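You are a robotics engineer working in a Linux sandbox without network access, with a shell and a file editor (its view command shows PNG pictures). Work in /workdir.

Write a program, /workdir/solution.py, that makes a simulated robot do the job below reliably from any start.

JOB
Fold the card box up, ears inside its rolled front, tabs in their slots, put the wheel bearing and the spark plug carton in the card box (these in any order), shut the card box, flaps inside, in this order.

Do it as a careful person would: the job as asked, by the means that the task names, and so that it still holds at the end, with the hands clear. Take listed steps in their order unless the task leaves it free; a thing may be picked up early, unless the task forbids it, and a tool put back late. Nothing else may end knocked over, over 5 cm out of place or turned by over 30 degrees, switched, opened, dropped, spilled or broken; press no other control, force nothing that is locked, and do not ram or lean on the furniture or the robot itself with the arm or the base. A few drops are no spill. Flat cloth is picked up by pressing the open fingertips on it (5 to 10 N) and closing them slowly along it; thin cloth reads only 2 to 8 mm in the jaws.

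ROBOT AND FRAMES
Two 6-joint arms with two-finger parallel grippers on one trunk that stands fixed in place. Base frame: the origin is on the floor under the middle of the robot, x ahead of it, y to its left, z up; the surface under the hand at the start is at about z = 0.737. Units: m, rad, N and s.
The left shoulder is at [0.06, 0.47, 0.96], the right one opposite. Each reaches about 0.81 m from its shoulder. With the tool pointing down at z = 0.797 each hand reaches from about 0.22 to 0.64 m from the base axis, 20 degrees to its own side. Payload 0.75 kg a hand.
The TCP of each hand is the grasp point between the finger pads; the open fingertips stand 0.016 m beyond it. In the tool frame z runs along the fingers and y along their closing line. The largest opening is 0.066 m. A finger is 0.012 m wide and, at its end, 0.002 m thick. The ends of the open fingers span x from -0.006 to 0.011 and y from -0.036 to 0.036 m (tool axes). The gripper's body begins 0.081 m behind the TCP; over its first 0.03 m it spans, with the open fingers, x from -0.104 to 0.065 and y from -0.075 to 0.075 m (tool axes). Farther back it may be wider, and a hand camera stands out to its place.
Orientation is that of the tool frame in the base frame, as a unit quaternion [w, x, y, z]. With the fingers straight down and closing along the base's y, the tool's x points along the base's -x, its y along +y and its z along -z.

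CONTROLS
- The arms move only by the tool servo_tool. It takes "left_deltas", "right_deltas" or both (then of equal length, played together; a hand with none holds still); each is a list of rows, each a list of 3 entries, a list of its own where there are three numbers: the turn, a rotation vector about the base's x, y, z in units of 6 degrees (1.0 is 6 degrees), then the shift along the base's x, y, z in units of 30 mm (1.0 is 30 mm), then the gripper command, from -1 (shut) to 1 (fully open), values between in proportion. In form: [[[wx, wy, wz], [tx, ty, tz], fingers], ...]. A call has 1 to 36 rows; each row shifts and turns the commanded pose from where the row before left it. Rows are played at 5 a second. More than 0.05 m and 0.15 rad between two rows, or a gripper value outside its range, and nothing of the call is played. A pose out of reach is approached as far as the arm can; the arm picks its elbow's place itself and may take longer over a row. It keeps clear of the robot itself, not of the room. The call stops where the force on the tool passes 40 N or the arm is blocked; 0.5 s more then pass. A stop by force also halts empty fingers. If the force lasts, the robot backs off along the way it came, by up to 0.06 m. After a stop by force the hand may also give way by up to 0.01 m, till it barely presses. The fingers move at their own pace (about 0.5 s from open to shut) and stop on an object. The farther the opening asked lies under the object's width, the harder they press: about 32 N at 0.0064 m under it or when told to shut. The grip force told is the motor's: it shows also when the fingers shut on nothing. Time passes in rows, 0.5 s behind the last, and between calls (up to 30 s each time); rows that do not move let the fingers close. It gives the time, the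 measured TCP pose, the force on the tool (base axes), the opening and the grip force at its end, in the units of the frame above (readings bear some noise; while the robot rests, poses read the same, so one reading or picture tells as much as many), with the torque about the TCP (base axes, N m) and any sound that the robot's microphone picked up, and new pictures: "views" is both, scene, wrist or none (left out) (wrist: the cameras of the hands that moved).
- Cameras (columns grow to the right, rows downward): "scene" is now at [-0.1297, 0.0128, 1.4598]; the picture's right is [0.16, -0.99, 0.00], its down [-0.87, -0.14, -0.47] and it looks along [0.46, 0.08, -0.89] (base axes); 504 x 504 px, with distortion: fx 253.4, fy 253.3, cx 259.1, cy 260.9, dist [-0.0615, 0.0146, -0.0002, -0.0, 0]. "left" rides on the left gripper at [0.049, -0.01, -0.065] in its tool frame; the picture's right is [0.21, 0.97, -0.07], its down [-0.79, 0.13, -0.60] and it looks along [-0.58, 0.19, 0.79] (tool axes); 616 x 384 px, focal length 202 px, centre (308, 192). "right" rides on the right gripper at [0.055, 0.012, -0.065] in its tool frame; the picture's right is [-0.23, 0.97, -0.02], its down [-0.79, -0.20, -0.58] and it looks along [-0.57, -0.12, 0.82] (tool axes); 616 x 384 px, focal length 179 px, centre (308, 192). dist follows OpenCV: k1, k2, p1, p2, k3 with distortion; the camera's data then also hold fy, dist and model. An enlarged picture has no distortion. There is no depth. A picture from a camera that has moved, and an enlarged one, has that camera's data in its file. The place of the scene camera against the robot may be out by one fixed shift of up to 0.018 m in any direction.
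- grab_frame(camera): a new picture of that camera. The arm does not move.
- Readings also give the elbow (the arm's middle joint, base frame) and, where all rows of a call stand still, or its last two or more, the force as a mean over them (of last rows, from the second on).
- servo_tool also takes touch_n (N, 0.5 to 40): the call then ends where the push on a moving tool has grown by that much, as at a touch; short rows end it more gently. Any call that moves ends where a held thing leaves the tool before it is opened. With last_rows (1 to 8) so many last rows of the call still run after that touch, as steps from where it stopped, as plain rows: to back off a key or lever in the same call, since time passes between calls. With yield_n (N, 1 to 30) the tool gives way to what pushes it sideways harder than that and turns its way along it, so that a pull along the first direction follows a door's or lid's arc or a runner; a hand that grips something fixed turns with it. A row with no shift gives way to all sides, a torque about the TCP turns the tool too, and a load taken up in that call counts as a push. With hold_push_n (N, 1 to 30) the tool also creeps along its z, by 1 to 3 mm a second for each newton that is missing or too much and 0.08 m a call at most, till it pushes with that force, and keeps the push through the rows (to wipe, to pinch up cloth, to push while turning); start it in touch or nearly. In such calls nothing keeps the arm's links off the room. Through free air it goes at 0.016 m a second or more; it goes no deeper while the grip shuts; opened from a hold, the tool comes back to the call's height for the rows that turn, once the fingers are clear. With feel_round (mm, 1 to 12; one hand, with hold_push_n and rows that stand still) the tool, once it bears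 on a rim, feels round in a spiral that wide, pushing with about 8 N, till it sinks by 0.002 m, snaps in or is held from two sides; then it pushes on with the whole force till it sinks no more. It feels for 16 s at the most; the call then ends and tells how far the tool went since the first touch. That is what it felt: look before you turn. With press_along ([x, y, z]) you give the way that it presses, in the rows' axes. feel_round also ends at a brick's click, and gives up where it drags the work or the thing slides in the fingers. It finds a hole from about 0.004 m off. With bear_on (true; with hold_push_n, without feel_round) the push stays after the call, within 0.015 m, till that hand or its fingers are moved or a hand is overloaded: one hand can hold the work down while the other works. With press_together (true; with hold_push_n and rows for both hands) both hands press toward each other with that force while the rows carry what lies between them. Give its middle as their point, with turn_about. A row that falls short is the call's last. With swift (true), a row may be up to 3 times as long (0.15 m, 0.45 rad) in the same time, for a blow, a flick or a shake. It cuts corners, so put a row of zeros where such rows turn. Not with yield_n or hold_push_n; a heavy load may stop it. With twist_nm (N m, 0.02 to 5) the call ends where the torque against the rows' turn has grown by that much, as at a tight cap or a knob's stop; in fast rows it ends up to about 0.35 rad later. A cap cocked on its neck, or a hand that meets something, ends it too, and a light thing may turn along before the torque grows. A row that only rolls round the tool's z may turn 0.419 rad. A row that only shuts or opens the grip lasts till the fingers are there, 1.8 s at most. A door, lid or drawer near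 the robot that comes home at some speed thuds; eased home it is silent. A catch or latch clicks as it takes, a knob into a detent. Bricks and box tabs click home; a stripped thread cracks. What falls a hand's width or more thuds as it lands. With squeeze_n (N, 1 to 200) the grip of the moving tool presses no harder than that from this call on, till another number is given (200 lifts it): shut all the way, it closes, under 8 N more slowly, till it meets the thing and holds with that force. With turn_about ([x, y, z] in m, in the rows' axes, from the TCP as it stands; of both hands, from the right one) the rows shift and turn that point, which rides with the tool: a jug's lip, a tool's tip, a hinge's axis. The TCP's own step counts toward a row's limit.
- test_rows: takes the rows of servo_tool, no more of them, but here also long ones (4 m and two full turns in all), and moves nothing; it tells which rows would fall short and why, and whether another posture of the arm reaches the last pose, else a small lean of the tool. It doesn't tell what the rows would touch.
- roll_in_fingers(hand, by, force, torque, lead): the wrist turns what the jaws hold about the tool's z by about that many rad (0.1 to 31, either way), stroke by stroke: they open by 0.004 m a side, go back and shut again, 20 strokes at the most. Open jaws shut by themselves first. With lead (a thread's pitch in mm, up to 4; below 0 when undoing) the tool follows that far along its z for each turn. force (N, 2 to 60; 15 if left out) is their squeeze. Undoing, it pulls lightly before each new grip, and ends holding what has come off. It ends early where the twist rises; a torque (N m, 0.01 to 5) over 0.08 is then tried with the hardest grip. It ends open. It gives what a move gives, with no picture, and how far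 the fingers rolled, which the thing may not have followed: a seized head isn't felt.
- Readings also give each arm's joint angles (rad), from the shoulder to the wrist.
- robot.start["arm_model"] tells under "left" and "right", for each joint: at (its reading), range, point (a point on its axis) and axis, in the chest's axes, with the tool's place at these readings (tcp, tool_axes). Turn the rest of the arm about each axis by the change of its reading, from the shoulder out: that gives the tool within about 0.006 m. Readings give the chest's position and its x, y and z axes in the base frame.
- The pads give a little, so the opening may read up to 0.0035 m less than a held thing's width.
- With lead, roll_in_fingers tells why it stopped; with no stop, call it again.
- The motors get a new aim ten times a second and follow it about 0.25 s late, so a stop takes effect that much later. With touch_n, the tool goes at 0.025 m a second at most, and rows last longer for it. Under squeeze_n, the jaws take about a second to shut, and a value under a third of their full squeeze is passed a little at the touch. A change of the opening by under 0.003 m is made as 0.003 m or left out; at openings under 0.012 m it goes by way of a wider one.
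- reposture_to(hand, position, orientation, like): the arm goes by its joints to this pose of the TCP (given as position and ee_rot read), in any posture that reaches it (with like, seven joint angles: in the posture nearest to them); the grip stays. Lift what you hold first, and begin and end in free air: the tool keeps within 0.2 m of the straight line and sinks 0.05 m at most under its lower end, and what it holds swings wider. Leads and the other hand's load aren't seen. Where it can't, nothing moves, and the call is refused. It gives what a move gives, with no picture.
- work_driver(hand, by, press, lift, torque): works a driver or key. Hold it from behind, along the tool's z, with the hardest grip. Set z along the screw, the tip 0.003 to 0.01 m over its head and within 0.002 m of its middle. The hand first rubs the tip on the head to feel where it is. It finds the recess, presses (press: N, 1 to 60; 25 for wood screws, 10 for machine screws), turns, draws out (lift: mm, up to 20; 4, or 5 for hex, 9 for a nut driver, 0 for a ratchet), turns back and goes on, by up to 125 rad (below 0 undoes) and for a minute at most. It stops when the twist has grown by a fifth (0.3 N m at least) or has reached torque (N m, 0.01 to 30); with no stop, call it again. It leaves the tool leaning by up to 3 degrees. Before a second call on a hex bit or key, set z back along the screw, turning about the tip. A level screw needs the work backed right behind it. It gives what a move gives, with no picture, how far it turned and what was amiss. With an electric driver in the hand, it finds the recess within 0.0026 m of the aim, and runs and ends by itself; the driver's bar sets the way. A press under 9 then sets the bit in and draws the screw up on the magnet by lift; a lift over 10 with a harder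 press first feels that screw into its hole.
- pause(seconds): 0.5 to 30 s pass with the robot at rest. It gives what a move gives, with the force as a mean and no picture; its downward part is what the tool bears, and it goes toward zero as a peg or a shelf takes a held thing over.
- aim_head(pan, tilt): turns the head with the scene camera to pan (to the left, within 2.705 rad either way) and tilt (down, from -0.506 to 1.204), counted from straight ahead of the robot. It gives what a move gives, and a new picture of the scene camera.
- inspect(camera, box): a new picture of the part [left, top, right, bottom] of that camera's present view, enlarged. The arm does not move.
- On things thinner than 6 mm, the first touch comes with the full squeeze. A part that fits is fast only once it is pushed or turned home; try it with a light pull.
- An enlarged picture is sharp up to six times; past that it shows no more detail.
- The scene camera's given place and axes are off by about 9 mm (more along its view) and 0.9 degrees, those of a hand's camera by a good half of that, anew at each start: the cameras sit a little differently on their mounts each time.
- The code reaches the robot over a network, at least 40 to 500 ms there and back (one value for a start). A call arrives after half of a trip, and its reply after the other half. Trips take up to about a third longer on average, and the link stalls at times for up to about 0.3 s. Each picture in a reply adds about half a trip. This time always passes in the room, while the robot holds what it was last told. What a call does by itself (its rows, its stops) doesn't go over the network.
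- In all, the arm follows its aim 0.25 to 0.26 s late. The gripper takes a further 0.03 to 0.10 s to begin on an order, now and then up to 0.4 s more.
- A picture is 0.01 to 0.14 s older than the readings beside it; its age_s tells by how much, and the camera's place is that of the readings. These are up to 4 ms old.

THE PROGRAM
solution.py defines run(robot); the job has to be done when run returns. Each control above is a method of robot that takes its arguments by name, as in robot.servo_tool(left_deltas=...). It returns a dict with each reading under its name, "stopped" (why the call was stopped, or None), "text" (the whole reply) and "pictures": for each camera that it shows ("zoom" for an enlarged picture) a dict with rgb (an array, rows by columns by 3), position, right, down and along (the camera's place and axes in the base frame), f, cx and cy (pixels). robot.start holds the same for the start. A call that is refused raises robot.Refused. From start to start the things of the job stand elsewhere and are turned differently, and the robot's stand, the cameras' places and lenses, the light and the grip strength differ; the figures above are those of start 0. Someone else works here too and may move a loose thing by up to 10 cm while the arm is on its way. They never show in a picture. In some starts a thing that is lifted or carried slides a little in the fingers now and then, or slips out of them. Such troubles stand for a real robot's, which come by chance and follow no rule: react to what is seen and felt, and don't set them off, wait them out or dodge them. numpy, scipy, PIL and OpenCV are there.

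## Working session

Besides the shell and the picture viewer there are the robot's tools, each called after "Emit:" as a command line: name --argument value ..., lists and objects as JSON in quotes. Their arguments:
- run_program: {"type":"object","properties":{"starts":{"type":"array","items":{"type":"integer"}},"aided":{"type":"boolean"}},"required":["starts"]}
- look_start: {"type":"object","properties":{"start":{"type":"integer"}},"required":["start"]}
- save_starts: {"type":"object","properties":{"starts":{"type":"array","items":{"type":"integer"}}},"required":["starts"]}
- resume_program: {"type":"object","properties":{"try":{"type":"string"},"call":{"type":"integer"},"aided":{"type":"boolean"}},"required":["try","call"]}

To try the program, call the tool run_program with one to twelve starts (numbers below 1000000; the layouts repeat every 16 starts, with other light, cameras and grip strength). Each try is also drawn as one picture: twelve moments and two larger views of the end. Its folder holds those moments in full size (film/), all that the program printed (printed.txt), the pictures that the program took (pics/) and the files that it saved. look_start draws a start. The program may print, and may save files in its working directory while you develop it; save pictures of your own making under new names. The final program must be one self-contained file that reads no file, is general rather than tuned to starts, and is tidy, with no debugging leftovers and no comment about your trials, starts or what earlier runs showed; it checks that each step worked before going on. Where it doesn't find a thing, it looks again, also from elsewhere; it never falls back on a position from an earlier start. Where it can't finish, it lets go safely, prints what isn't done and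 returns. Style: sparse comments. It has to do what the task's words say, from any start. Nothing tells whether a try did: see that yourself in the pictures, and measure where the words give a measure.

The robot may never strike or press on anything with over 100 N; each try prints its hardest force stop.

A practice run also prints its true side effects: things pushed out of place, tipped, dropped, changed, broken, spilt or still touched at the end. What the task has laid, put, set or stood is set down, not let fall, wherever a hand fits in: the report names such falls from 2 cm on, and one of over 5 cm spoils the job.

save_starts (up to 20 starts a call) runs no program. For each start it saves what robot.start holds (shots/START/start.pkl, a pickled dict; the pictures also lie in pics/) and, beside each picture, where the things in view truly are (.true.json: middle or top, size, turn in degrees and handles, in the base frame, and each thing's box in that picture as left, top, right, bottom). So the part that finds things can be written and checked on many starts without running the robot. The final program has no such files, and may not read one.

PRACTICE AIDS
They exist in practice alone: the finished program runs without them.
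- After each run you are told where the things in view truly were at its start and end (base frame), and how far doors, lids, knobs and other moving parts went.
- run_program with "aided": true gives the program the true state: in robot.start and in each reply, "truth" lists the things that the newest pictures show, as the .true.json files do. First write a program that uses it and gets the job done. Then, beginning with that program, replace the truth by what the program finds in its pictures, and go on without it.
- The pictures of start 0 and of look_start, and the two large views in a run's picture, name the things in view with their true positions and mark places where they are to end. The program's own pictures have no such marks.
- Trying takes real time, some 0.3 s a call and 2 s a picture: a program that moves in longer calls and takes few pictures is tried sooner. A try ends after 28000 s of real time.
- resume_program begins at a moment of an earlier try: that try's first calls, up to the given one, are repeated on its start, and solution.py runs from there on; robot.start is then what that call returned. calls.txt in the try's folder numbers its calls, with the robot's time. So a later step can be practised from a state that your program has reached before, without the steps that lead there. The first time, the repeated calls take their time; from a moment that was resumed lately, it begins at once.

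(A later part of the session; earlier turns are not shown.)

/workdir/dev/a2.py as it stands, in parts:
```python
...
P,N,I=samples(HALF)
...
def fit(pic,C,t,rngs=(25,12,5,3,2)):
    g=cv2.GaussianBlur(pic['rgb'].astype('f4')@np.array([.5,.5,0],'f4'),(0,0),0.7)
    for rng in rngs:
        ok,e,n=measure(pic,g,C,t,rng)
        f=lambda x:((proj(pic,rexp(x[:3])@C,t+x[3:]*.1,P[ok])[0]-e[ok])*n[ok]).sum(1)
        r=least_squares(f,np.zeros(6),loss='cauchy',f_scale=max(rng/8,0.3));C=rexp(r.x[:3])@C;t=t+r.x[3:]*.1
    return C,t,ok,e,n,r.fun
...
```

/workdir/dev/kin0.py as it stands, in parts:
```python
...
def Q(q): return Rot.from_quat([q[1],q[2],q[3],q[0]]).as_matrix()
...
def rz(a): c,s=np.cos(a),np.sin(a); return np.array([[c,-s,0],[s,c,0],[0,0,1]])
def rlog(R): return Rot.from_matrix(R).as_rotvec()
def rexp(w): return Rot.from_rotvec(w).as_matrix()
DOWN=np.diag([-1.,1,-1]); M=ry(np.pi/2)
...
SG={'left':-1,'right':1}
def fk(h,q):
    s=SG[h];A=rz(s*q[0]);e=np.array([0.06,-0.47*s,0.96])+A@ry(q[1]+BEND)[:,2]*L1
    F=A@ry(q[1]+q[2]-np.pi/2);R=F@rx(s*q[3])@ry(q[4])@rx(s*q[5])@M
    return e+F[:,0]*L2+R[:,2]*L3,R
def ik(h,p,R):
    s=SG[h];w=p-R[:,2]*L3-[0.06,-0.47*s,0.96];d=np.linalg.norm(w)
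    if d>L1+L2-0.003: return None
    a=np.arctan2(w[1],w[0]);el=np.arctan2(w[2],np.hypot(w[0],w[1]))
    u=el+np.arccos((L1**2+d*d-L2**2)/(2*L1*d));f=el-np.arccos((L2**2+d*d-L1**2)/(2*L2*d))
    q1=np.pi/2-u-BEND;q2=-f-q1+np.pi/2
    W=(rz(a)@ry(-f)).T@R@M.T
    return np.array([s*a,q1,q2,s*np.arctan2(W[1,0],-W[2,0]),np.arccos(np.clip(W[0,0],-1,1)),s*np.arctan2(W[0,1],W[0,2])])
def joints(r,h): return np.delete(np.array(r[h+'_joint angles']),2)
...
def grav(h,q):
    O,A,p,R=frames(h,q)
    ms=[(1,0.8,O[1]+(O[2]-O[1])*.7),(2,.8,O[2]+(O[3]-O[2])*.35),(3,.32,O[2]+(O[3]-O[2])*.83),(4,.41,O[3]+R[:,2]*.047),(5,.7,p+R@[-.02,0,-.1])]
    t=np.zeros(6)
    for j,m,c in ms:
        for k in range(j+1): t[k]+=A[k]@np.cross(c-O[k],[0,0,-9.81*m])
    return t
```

Emit:
run_program --starts '[4]'

```text
start 4: the program crashed; ended at 31 s after 23 calls; force stops 0; side effects: none; picture: runs/006_start4/film.png
truly, at the start (base frame, m): card box middle [0.429, 0.053, 0.75], turned 9.0 degrees; wheel bearing middle [0.288, -0.159, 0.758], turned -100.0 degrees; card box inside top [0.429, 0.055, 0.752], turned 9.0 degrees; spark plug carton middle [0.452, -0.195, 0.759], turned -25.0 degrees; card box left back ear middle [0.31, 0.13, 0.75], turned to 0.0 degrees (shut 90.0, open 0.0); card box left side middle [0.325, 0.036, 0.75], turned to -0.0 degrees (shut 90.0, open 0.0); card box back wall middle [0.414, 0.148, 0.75], turned to -0.0 degrees (shut 90.0, open 0.0); card box left lid wing middle [0.305, 0.225, 0.75], turned to 0.0 degrees (shut 90.0, open 0.0); card box lid middle [0.399, 0.237, 0.75], turned to -0.0 degrees (shut 90.0, open 0.0); card box left front ear middle [0.341, -0.06, 0.75], turned to -0.0 degrees (shut 90.0, open 0.0); card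 box front wall middle [0.444, -0.041, 0.75], turned to -0.0 degrees (shut 90.0, open 0.0); card box inner wall middle [0.453, -0.095, 0.75], turned to 0.0 degrees (shut 90.0, open 0.0); card box right back ear middle [0.518, 0.164, 0.75], turned to 0.0 degrees (shut 90.0, open 0.0); card box right side middle [0.533, 0.07, 0.75], turned to -0.0 degrees (shut 90.0, open 0.0); blue fuse middle [0.473, -0.405, 0.777], turned -82.0 degrees; card box wall top middle [0.449, -0.068, 0.75], turned to -0.0 degrees (shut 90.0, open 0.0)
truly, at the end (base frame, m): card box middle [0.429, 0.053, 0.75], turned 9.0 degrees; wheel bearing middle [0.288, -0.159, 0.758], turned -100.0 degrees; card box inside top [0.429, 0.055, 0.752], turned 9.0 degrees; spark plug carton middle [0.452, -0.195, 0.759], turned -25.0 degrees; card box front wall middle [0.444, -0.041, 0.75], turned to -0.0 degrees (shut 90.0, open 0.0); card box wall top middle [0.449, -0.068, 0.75], turned to -0.0 degrees (shut 90.0, open 0.0); card box inner wall middle [0.453, -0.095, 0.75], turned to 0.0 degrees (shut 90.0, open 0.0); card box left front ear middle [0.341, -0.06, 0.75], turned to -0.0 degrees (shut 90.0, open 0.0); card box left side middle [0.325, 0.036, 0.75], turned to -0.0 degrees (shut 90.0, open 0.0); card box right front ear middle [0.549, -0.026, 0.75], turned to -0.0 degrees (shut 90.0, open 0.0); card box right side middle [0.533, 0.07, 0.75], turned to -0.0 degrees (shut 90.0, open 0.0); card box back wall middle [0.414, 0.148, 0.75], turned to -0.0 degrees (shut 90.0, open 0.0); card box left back ear middle [0.31, 0.13, 0.75], turned to 0.0 degrees (shut 90.0, open 0.0); card box right back ear middle [0.518, 0.164, 0.75], turned to 0.0 degrees (shut 90.0, open 0.0); card box lid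 middle [0.399, 0.237, 0.75], turned to -0.0 degrees (shut 90.0, open 0.0); polishing arbor middle [0.458, 0.588, 0.792], turned -91.0 degrees
truly, parts that move: card box left back ear turns from 90 (shut) to 0 (open) degrees: 0 at the start, 0 to 0 on the way, 0 at the end; card box left side turns from 90 (shut) to 0 (open) degrees: -0 at the start, -0 to -0 on the way, -0 at the end; card box back wall turns from 90 (shut) to 0 (open) degrees: -0 at the start, -0 to -0 on the way, -0 at the end; card box left lid wing turns from 90 (shut) to 0 (open) degrees: 0 at the start, 0 to 0 on the way, 0 at the end; card box lid turns from 90 (shut) to 0 (open) degrees: -0 at the start, -0 to -0 on the way, -0 at the end; card box left front ear turns from 90 (shut) to 0 (open) degrees: -0 at the start, -0 to -0 on the way, -0 at the end; card box front wall turns from 90 (shut) to 0 (open) degrees: -0 at the start, -0 to -0 on the way, -0 at the end; card box inner wall turns from 90 (shut) to 0 (open) degrees: 0 at the start, 0 to 0 on the way, 0 at the end
]  5.8
0,0,0     r [-1  4 -2  2  5 -1] [-0.2 -0.8 -1.4] [1.5 1.  4. ] [-0.2 -1.5 -1.3]  7.4
0,0,30    r [ 0 39 13  2 -6 -1] [ -3.2  -3.3 -20.9] [-0.1 -0.4 -6.9] [-0.1  2.7  1.7]  8.7
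0,0,0     r [ 0 39 13  2 -4 -1] [ -3.2  -3.3 -20.6] [-0.3 -0.4 -6.3] [-0.   2.4  1.5]  10.3
0,0,30    r [ 0 44 14  2 -6  0] [ -2.5  -2.  -23.2] [ 1.4  0.9 -7. ] [-0.1  2.7  1.2]  12.9
0,0,-5    r [ 0 40  3  2  4  0] [ -1.7  -1.4 -18.1] [ 5.3  7.3 -1.1] [ 0.6  0.6 -1.9]  13.8
0,0,-5    r [ 0 36 -1  2  3  0] [ -0.7  -0.5 -15.2] [9.3 8.5 2.1] [-0.3 -0.9 -3.9]  14.7
0,0,-5    r [ 0 31  0  2  5  0] [ -1.3  -0.9 -13.5] [8.  7.1 0.1] [-0.3 -0.  -2.8]  15.5
0,0,-5    r [ 0 26  3  2  2  0] [ -1.1  -1.  -12.1] [6.4 7.  2.1] [ 0.2 -0.9 -3.1]  16.3
0,0,-10   r [ 0 16  3  2  5  0] [-1.4 -1.5 -7.5] [5.  4.6 2.4] [-0.1 -1.  -2.4]  17.1
0,0,-30   r [0 1 0 2 5 0] [-0.8 -0.5 -0.6] [1.2 1.2 3.8] [ 0.  -1.4 -1.3]  18.3
0,0,-30   r [ 0  3 -1  2  6  0] [-0.1 -0.3 -0.5] [1.  1.  5.4] [ 0.  -2.2 -1.6]  20.9
0,0,0     r [ 0  3 -1  2  4  0] [-0.2 -0.4 -0.6] [2.4 0.2 4.1] [-0.7 -1.6 -1.4]  22.6
0,0,5     r [ 0 10  5  2 -6  0] [-0.9 -1.1 -5.8] [1.6 1.5 1.3] [ 0.  -1.1 -1.4]  23.6
0,0,5     r [ 0 18 12  2 -6  0] [ -2.7  -2.5 -10.7] [-2.8 -3.4 -1.8] [-0.2  0.8  1.6]  24.4
0,0,5     r [ 0 25 15  2 -5  0] [ -4.3  -4.1 -14.8] [-3.1 -3.5 -4.4] [-0.1  2.   2.4]  25.3
0,0,5     r [ 0 32 19  2 -8  0] [ -4.6  -4.9 -18.7] [-2.1 -0.9 -5. ] [0.3 2.  1.6]  26.1
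0,0,10    r [  0  42  21   2 -11   0] [ -5.3  -5.2 -23.5] [ 0.2  0.6 -6.4] [0.1 2.4 1.2]  27.0
30,30,0   r [ 0 -4 23  2 -8  0] [-3.7 -3.4 -5.5] [-8.9 -9.5 -1.5] [-0.2  1.3  4.1]  28.3
30,30,0   r [ 0  2 15  2 -2  0] [-2.3 -2.3 -5.3] [-11.4 -11.4  -1.6] [0.  1.6 4.5]  29.6
Traceback (most recent call last):
  File "solution.py", line 58, in run
    mv(h,d,n)
    ~~^^^^^^^
  File "solution.py", line 51, in mv
    rep(','.join(str(int(v)) for v in d*1000),h,r);return r
    ~~~^^^^^^^^^^^^^^^^^^^^^^^^^^^^^^^^^^^^^^^^^^^
  File "solution.py", line 44, in rep
    print('%-9s'%tag,h[0],np.round((joints(r,h)-q)*1000).astype(int),(np.array(r[h+'_position'])-cmd[h][0])*1000,np.array(r[h+'_wrist_force']),tq[:3],r['stopped'] or '',r['clock'])
                                    ~~~~~~~~~~~^~
TypeError: unsupported operand type(s) for -: 'float' and 'NoneType'
```

```bash
cd /workdir; cat runs/006_start4/printed.txt | tr -s ' '
```

```text
post l [ 7 28 -4 -2 -5 7] [ 4.4 -0.9 -6.8] [10.9 1. 2.4] [ 0.2 -0.1 -3.5] 2.0
post r [-3 2 -4 0 6 -1] [ 0.9 -1.6 0.1] [1.7 0. 4.2] [-0.5 -1.6 -1.2] 3.2
pause r [-3 4 -2 0 5 0] [ 1.2 -1.3 -0.8] [ 1.3 -0.6 4.6] [-0.6 -1.7 -1.1] 5.8
0,0,0 r [-1 4 -2 2 5 -1] [-0.2 -0.8 -1.4] [1.5 1. 4. ] [-0.2 -1.5 -1.3] 7.4
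0,0,30 r [ 0 39 13 2 -6 -1] [ -3.2 -3.3 -20.9] [-0.1 -0.4 -6.9] [-0.1 2.7 1.7] 8.7
0,0,0 r [ 0 39 13 2 -4 -1] [ -3.2 -3.3 -20.6] [-0.3 -0.4 -6.3] [-0. 2.4 1.5] 10.3
0,0,30 r [ 0 44 14 2 -6 0] [ -2.5 -2. -23.2] [ 1.4 0.9 -7. ] [-0.1 2.7 1.2] 12.9
0,0,-5 r [ 0 40 3 2 4 0] [ -1.7 -1.4 -18.1] [ 5.3 7.3 -1.1] [ 0.6 0.6 -1.9] 13.8
0,0,-5 r [ 0 36 -1 2 3 0] [ -0.7 -0.5 -15.2] [9.3 8.5 2.1] [-0.3 -0.9 -3.9] 14.7
0,0,-5 r [ 0 31 0 2 5 0] [ -1.3 -0.9 -13.5] [8. 7.1 0.1] [-0.3 -0. -2.8] 15.5
0,0,-5 r [ 0 26 3 2 2 0] [ -1.1 -1. -12.1] [6.4 7. 2.1] [ 0.2 -0.9 -3.1] 16.3
0,0,-10 r [ 0 16 3 2 5 0] [-1.4 -1.5 -7.5] [5. 4.6 2.4] [-0.1 -1. -2.4] 17.1
0,0,-30 r [0 1 0 2 5 0] [-0.8 -0.5 -0.6] [1.2 1.2 3.8] [ 0. -1.4 -1.3] 18.3
0,0,-30 r [ 0 3 -1 2 6 0] [-0.1 -0.3 -0.5] [1. 1. 5.4] [ 0. -2.2 -1.6] 20.9
0,0,0 r [ 0 3 -1 2 4 0] [-0.2 -0.4 -0.6] [2.4 0.2 4.1] [-0.7 -1.6 -1.4] 22.6
0,0,5 r [ 0 10 5 2 -6 0] [-0.9 -1.1 -5.8] [1.6 1.5 1.3] [ 0. -1.1 -1.4] 23.6
0,0,5 r [ 0 18 12 2 -6 0] [ -2.7 -2.5 -10.7] [-2.8 -3.4 -1.8] [-0.2 0.8 1.6] 24.4
0,0,5 r [ 0 25 15 2 -5 0] [ -4.3 -4.1 -14.8] [-3.1 -3.5 -4.4] [-0.1 2. 2.4] 25.3
0,0,5 r [ 0 32 19 2 -8 0] [ -4.6 -4.9 -18.7] [-2.1 -0.9 -5. ] [0.3 2. 1.6] 26.1
0,0,10 r [ 0 42 21 2 -11 0] [ -5.3 -5.2 -23.5] [ 0.2 0.6 -6.4] [0.1 2.4 1.2] 27.0
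30,30,0 r [ 0 -4 23 2 -8 0] [-3.7 -3.4 -5.5] [-8.9 -9.5 -1.5] [-0.2 1.3 4.1] 28.3
30,30,0 r [ 0 2 15 2 -2 0] [-2.3 -2.3 -5.3] [-11.4 -11.4 -1.6] [0. 1.6 4.5] 29.6
Traceback (most recent call last):
 File "solution.py", line 58, in run
 mv(h,d,n)
 ~~^^^^^^^
 File "solution.py", line 51, in mv
 rep(','.join(str(int(v)) for v in d*1000),h,r);return r
 ~~~^^^^^^^^^^^^^^^^^^^^^^^^^^^^^^^^^^^^^^^^^^^
 File "solution.py", line 44, in rep
 print('%-9s'%tag,h[0],np.round((joints(r,h)-q)*1000).astype(int),(np.array(r[h+'_position'])-cmd[h][0])*1000,np.array(r[h+'_wrist_force']),tq[:3],r['stopped'] or '',r['clock'])
 ~~~~~~~~~~~^~
TypeError: unsupported operand type(s) for -: 'float' and 'NoneType'
```

```bash
cd /workdir; cat > dev/a5.py <<'E'
import sys;sys.path.insert(0,'dev')
from a2 import *
np.set_printoptions(suppress=True,precision=1,linewidth=200)
s,L=pickle.load(open('runs/005_start4/log.pkl','rb'))
c=np.array([0.429,0.053,0.7515]);B=rz(np.radians(9.26))
rowsim=[]
for H in SG:
    V=[]
    for tag,h,q0,q1,r in L:
        if tag!='cal' or h!=H: continue
        pic=r['pictures'][h];C0=np.c_[pic['right'],pic['down'],pic['along']];t0=pic['position']
        C,t,ok,e,n,res=fit(pic,B.T@C0,B.T@(t0-c))
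        pm,Rm=np.array(r[h+'_position']),Q(r[h+'_ee_rot'])
        k=np.flatnonzero(ok)[np.abs(res)<.8]
        V.append((pic,ik(h,pm,Rm),Rm.T@C0,Rm.T@(t0-pm),P[k],e[k],n[k],np.sign(q1-q0)))
    mt=np.mean([v[3] for v in V],0);mC=Rot.from_matrix([v[2] for v in V]).mean().as_matrix();print(mt*1000,np.std([v[3] for v in V],0)*1000)
    Qs=[]
    for v in V:
        pic=v[0];C0=np.c_[pic['right'],pic['down'],pic['along']];R=Rot.from_matrix(C0@mC.T).as_matrix();Qs.append(ik(H,pic['position']-R@mt,R))
    G=[grav(H,q) for q in Qs]
    for name,use in (('base',[*range(12)]),('f',[*range(13)]),('f,c,k',[*range(16)]),('+box',[*range(13),16,17,18]),('+grav',[*range(13),16,17,18,20,21,22,23]),('+dir',[*range(13),16,17,18,20,21,22,23,*range(25,31)])):
        def f(y):
            x=np.zeros(31);x[use]=y;o=[]
            for (pic,_,_,_,X,e,n,sg),g,q in zip(V,G,Qs):
                p,R=fk(H,q+(x[:6]+x[19:25]*g+x[25:31]*sg)/1000);t=p+R@(mt+x[6:9]/1000);C=R@rexp(x[9:12]/1000)@mC
                d=(X@B.T+c+x[16:19]/1000-t)@C;u=d[:,:2]/d[:,2:];u=u*(1+x[15]/1000*(u*u).sum(1))[:,None]
                u=u*pic['f']*(1+x[12]/1000)+[307.5+x[13]/10,191.5+x[14]/10]
                o.append(((u-e)*n).sum(1))
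            return np.concatenate(o+[y/10])
        r=least_squares(f,np.zeros(len(use)));print(H,name,'%.2f'%np.std(r.fun[:-len(use)]),r.x)
        if name=='+box': xb=r.x
    pic=V[0][0]
    im=np.max([v[0]['rgb'] for v in V],0)[120:230,190:440];Z=6;im=cv2.resize(im,None,fx=Z,fy=Z,interpolation=cv2.INTER_CUBIC)
    F=np.array([[x,y,16] for x in (-6,6,11) for y in (-35,-33,33,35)])/1000
    for t,C,fs,col in ((mt,mC,1,(255,0,0)),(mt+xb[6:9]/1000,rexp(xb[9:12]/1000)@mC,1+xb[12]/1000,(0,255,0))):
        d=(F-t)@C;u=d[:,:2]/d[:,2:]*pic['f']*fs+[308-190,192-120]
        for p in u: cv2.circle(im,(int(p[0]*Z),int(p[1]*Z)),3,col,-1)
    rowsim.append(im)
cv2.imwrite('v/a.png',cv2.resize(np.vstack(rowsim),None,fx=.7,fy=.7)[...,::-1])
E
python3 dev/a5.py
```

```text
[ 46.9 -17.5 -65.6] [0.2 0.2 0.2]
left base 0.86 [  7.1   4.4 -14.6 -30.5  31.3   8.3  -2.9   6.2  16.4   2.1   6.4  -8.5]
left f 0.85 [  6.8   5.  -16.2 -30.1  32.7   8.   -1.8   6.   15.7   2.1   5.2  -8.2   7.5]
left f,c,k 0.78 [  7.1   6.9 -19.5 -30.3  35.4   8.3  -0.9   6.7  13.8  -1.6  -4.9  -8.6  12.1  12.4  26.1  -1.2]
left +box 0.45 [  8.8   1.7  -1.1 -27.1  29.7   9.   -1.5   6.   13.3   3.7   4.   -9.3   2.8  -5.9   2.6   0.1]
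left +grav 0.42 [  9.6  -6.2  -0.1 -27.4  27.6   9.5  -1.6   6.   14.6   3.5   3.4  -9.7   3.2  -6.8   3.1  -0.9   0.3   1.2   6.5   4.1]
left +dir 0.42 [  8.7  -4.2  -2.2 -27.4  27.    9.   -1.6   6.   14.7   3.6   3.4  -9.3   2.9  -6.3   3.2  -1.2   0.3   1.4   6.    5.   -0.2  -0.2   0.   -0.3   0.3  -0.1]
[ 53.7  11.4 -68. ] [0.2 0.2 0.2]
right base 0.49 [  7.6   0.   -0.6 -23.4   1.   19.   -2.1  -4.5   1.5   6.7  -9.6  19.2]
right f 0.49 [  7.5  -0.3  -0.4 -23.1   1.   18.8  -1.8  -4.4   1.2   6.8 -10.   19.    2.8]
right f,c,k 0.40 [  7.3  -0.6  -0.5 -22.9   1.4  19.5  -2.4  -4.3   1.4  10.7 -16.4  19.7   3.3  -3.4  20.2  -7. ]
right +box 0.46 [  8.7   2.    2.1 -22.    0.5  19.6  -1.5  -4.3   0.9   7.1 -10.9  19.8   0.4  -1.9  -0.9  -1.8]
right +grav 0.45 [  8.8   9.1  -9.9 -22.   -0.6  19.8  -1.5  -4.3   1.3   7.1 -11.3  20.   -0.   -2.   -0.8  -3.4  -0.4   2.5   1.3  -2.6]
right +dir 0.43 [  9.6  10.3  -9.6 -22.   -1.7  20.2  -1.6  -4.3   1.3   6.9 -10.9  20.4   0.3  -2.4  -0.3  -3.6  -0.6   2.6   3.   -2.3  -0.1   0.1  -0.1   0.3   0.2  -0.4]
```

View /workdir/v/a.png

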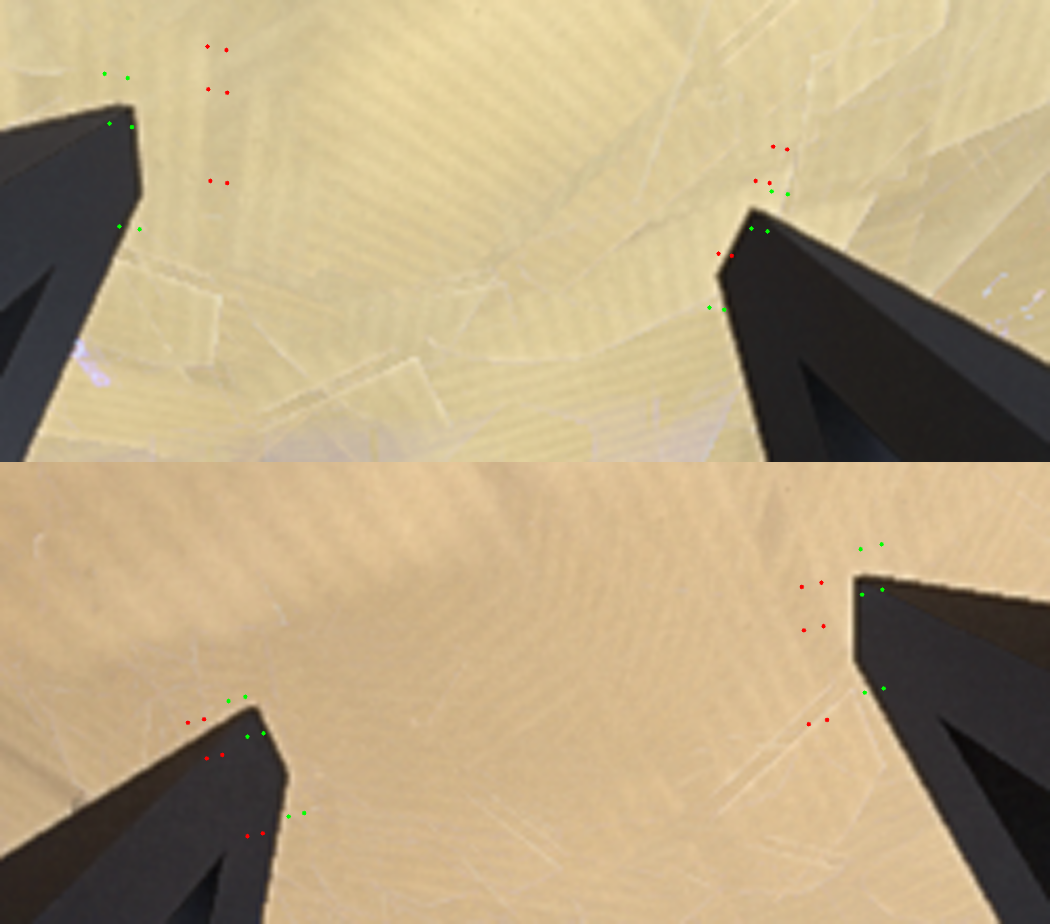

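```bash
cd /workdir; sed -i 's/L1+L2-0.003/L1+L2-0.0001/' dev/kin0.py; cat > dev/a4.py <<'E'
import sys;sys.path.insert(0,'dev')
from kin0 import *
from scipy.optimize import least_squares
np.set_printoptions(suppress=True,precision=1,linewidth=200)
s,L=pickle.load(open('runs/005_start4/log.pkl','rb'))
for H in SG:
    D=[x for x in L if x[1]==H and x[3][2]>0.75]
    G=np.array([grav(H,x[3]) for x in D]);S=np.array([np.sign(x[3]-x[2]) for x in D]);W=np.array([np.abs(x[3]-x[2])>0.06 for x in D])
    def err(x):
        o=[]
        for tag,h,q0,q1,r in D:
            pc,Rc=fk(h,q1);o.append(joints(r,h)-ik(h,pc+x[:3]/1000,Rc@rexp(x[3:]/1000)))
        return np.array(o)*1000
    def f(x,show=False):
        e=err(x);o=[]
        for j in range(6):
            w=W[:,j];A=np.c_[G[:,j],S[:,j],S[:,j]*np.abs(G[:,j])][w];k=np.linalg.lstsq(A,e[w,j],rcond=1e-6)[0];o.append(e[w,j]-A@k)
            if show: print(j,k.round(2).tolist(),np.std(o[-1]).round(1),G[:,j].min().round(2),G[:,j].max().round(2))
        return np.concatenate(o)
    r=least_squares(f,np.zeros(6),loss='soft_l1',f_scale=2);print(H,r.x, rlog(Q(s[H+'_ee_rot'])@rexp(r.x[3:]/1000)@DOWN.T)*1000);f(r.x,True)
    print(sorted((int(sg[1]),round(float(g[1]),1),int(e[1])) for e,g,sg,w in zip(err(r.x),G,S,W) if w[1]))
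    print(sorted((int(sg[2]),round(float(g[2]),1),int(e[2])) for e,g,sg,w in zip(err(r.x),G,S,W) if w[2]))
print(grav('right',ik('right',np.array([.37,-.16,.93]),DOWN)))
import cv2
for st,px in ((2,[(0,284),(504,303)]),(14,[(50,247),(500,244)]),(10,[(50,263),(450,278)])):
    c=pickle.load(open(f'shots/{st}/start.pkl','rb'))['pictures']['scene']
    for u in px:
        n=cv2.undistortPoints(np.array([[u]],float),np.array([[c['f'],0,c['cx']],[0,c['fy'],c['cy']],[0,0,1]]),c['dist'])[0,0]
        d=c['along']+n[0]*c['right']+n[1]*c['down'];print(st,c['f'],(c['position']+d*(0.833-c['position'][2])/d[2])*1000)
print([ (round(p['scene']['f']),round(p['left']['f']),round(p['right']['f']),p['scene'].get('model'),p['left'].get('model')) for p in [pickle.load(open(f'shots/{st}/start.pkl','rb'))['pictures'] for st in range(16)]])
E
python3 dev/a4.py
```

```text
left [  1.6  -1.    9.7  17.2 -15.4  -0.4] [-7.2 -7.4  0.4]
0 [0.0, -2.41, 0.0] 2.1 0.0 0.0
1 [2.47, -7.23, -1.47] 3.6 4.32 12.03
2 [1.78, 1.91, -2.17] 6.8 4.0 5.07
3 [6.89, -3.34, 2.92] 2.0 -0.25 0.35
4 [4.62, -3.04, -2.27] 4.8 -0.22 0.33
5 [-12.97, -0.12, -139.32] 3.3 -0.05 0.04
[(-1, 4.3, 24), (-1, 4.3, 25), (-1, 5.5, 27), (-1, 6.2, 31), (-1, 7.2, 36), (-1, 7.4, 40), (-1, 7.6, 35), (-1, 8.1, 38), (-1, 8.2, 40), (-1, 9.0, 42), (-1, 9.6, 40), (-1, 9.9, 47), (1, 9.3, 4), (1, 9.5, 2), (1, 10.0, 2), (1, 10.1, 0), (1, 10.2, 2), (1, 10.2, 13), (1, 10.9, 0), (1, 11.1, -4), (1, 11.6, 1), (1, 11.6, 6), (1, 12.0, 7)]
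[(-1, 4.1, 0), (-1, 4.2, 10), (-1, 4.4, 24), (-1, 4.5, 14), (-1, 4.6, 8), (-1, 4.8, 9), (-1, 4.9, 20), (-1, 4.9, 32), (-1, 5.0, 23), (-1, 5.1, 18), (1, 4.0, -8), (1, 4.0, -5), (1, 4.1, 0), (1, 4.2, -2), (1, 4.6, -4), (1, 4.6, -2), (1, 4.6, 0), (1, 4.6, 9), (1, 4.8, 0), (1, 4.8, 1), (1, 4.8, 12), (1, 5.0, 0), (1, 5.0, 0)]
right [  0.2   0.6   9.4 -15.4 -17.5   0.6] [  9.4 -11.5   1.5]
0 [0.0, -2.9, 0.0] 1.3 0.0 0.0
1 [2.4, -17.57, -0.42] 2.3 4.43 12.8
2 [1.86, -4.68, 0.3] 3.8 4.71 5.15
3 [8.11, -4.6, 14.94] 2.3 -0.19 0.3
4 [-4.09, -4.21, 8.06] 3.5 0.12 0.37
5 [-41.88, -2.83, 16.52] 2.8 -0.06 0.07
[(-1, 4.4, 27), (-1, 4.4, 33), (-1, 9.8, 43), (-1, 10.1, 45), (-1, 11.0, 49), (-1, 11.0, 49), (-1, 11.2, 49), (-1, 11.2, 50), (-1, 11.6, 52), (-1, 12.2, 48), (-1, 12.3, 51), (1, 9.5, 4), (1, 11.8, 1), (1, 11.8, 4), (1, 12.2, 5), (1, 12.4, 8), (1, 12.6, 9)]
[(-1, 4.9, 10), (-1, 4.9, 20), (-1, 5.0, 8), (-1, 5.0, 14), (-1, 5.1, 8), (-1, 5.1, 9), (-1, 5.1, 15), (1, 4.7, 9), (1, 4.8, 3), (1, 4.8, 4), (1, 4.8, 9), (1, 5.0, 0), (1, 5.0, 5), (1, 5.0, 6), (1, 5.1, 2), (1, 5.1, 3), (1, 5.1, 7), (1, 5.1, 13)]
[0.  8.9 4.7 0.1 0.1 0. ]
2 275.5 [180.6 692.4 833. ]
2 275.5 [ 174.8 -633.1  833. ]
14 246.0 [174.  562.3 833. ]
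14 246.0 [ 172.  -738.5  833. ]
10 282.3 [154.  525.7 833. ]
10 282.3 [ 165.3 -480.7  833. ]
[(253, 202, 179, 'radial', None), (287, 178, 178, 'radial', None), (276, 204, 170, 'radial', None), (218, 186, 193, 'radial', None), (264, 178, 209, 'radial', None), (218, 211, 181, 'radial', None), (272, 202, 209, 'radial', None), (214, 192, 193, 'radial', None), (248, 209, 181, 'radial', None), (210, 174, 171, 'radial', None), (282, 169, 180, 'radial', None), (231, 199, 172, 'radial', None), (196, 208, 209, 'radial', None), (212, 194, 199, 'radial', None), (246, 193, 203, 'radial', None), (206, 168, 180, 'radial', None)]
```

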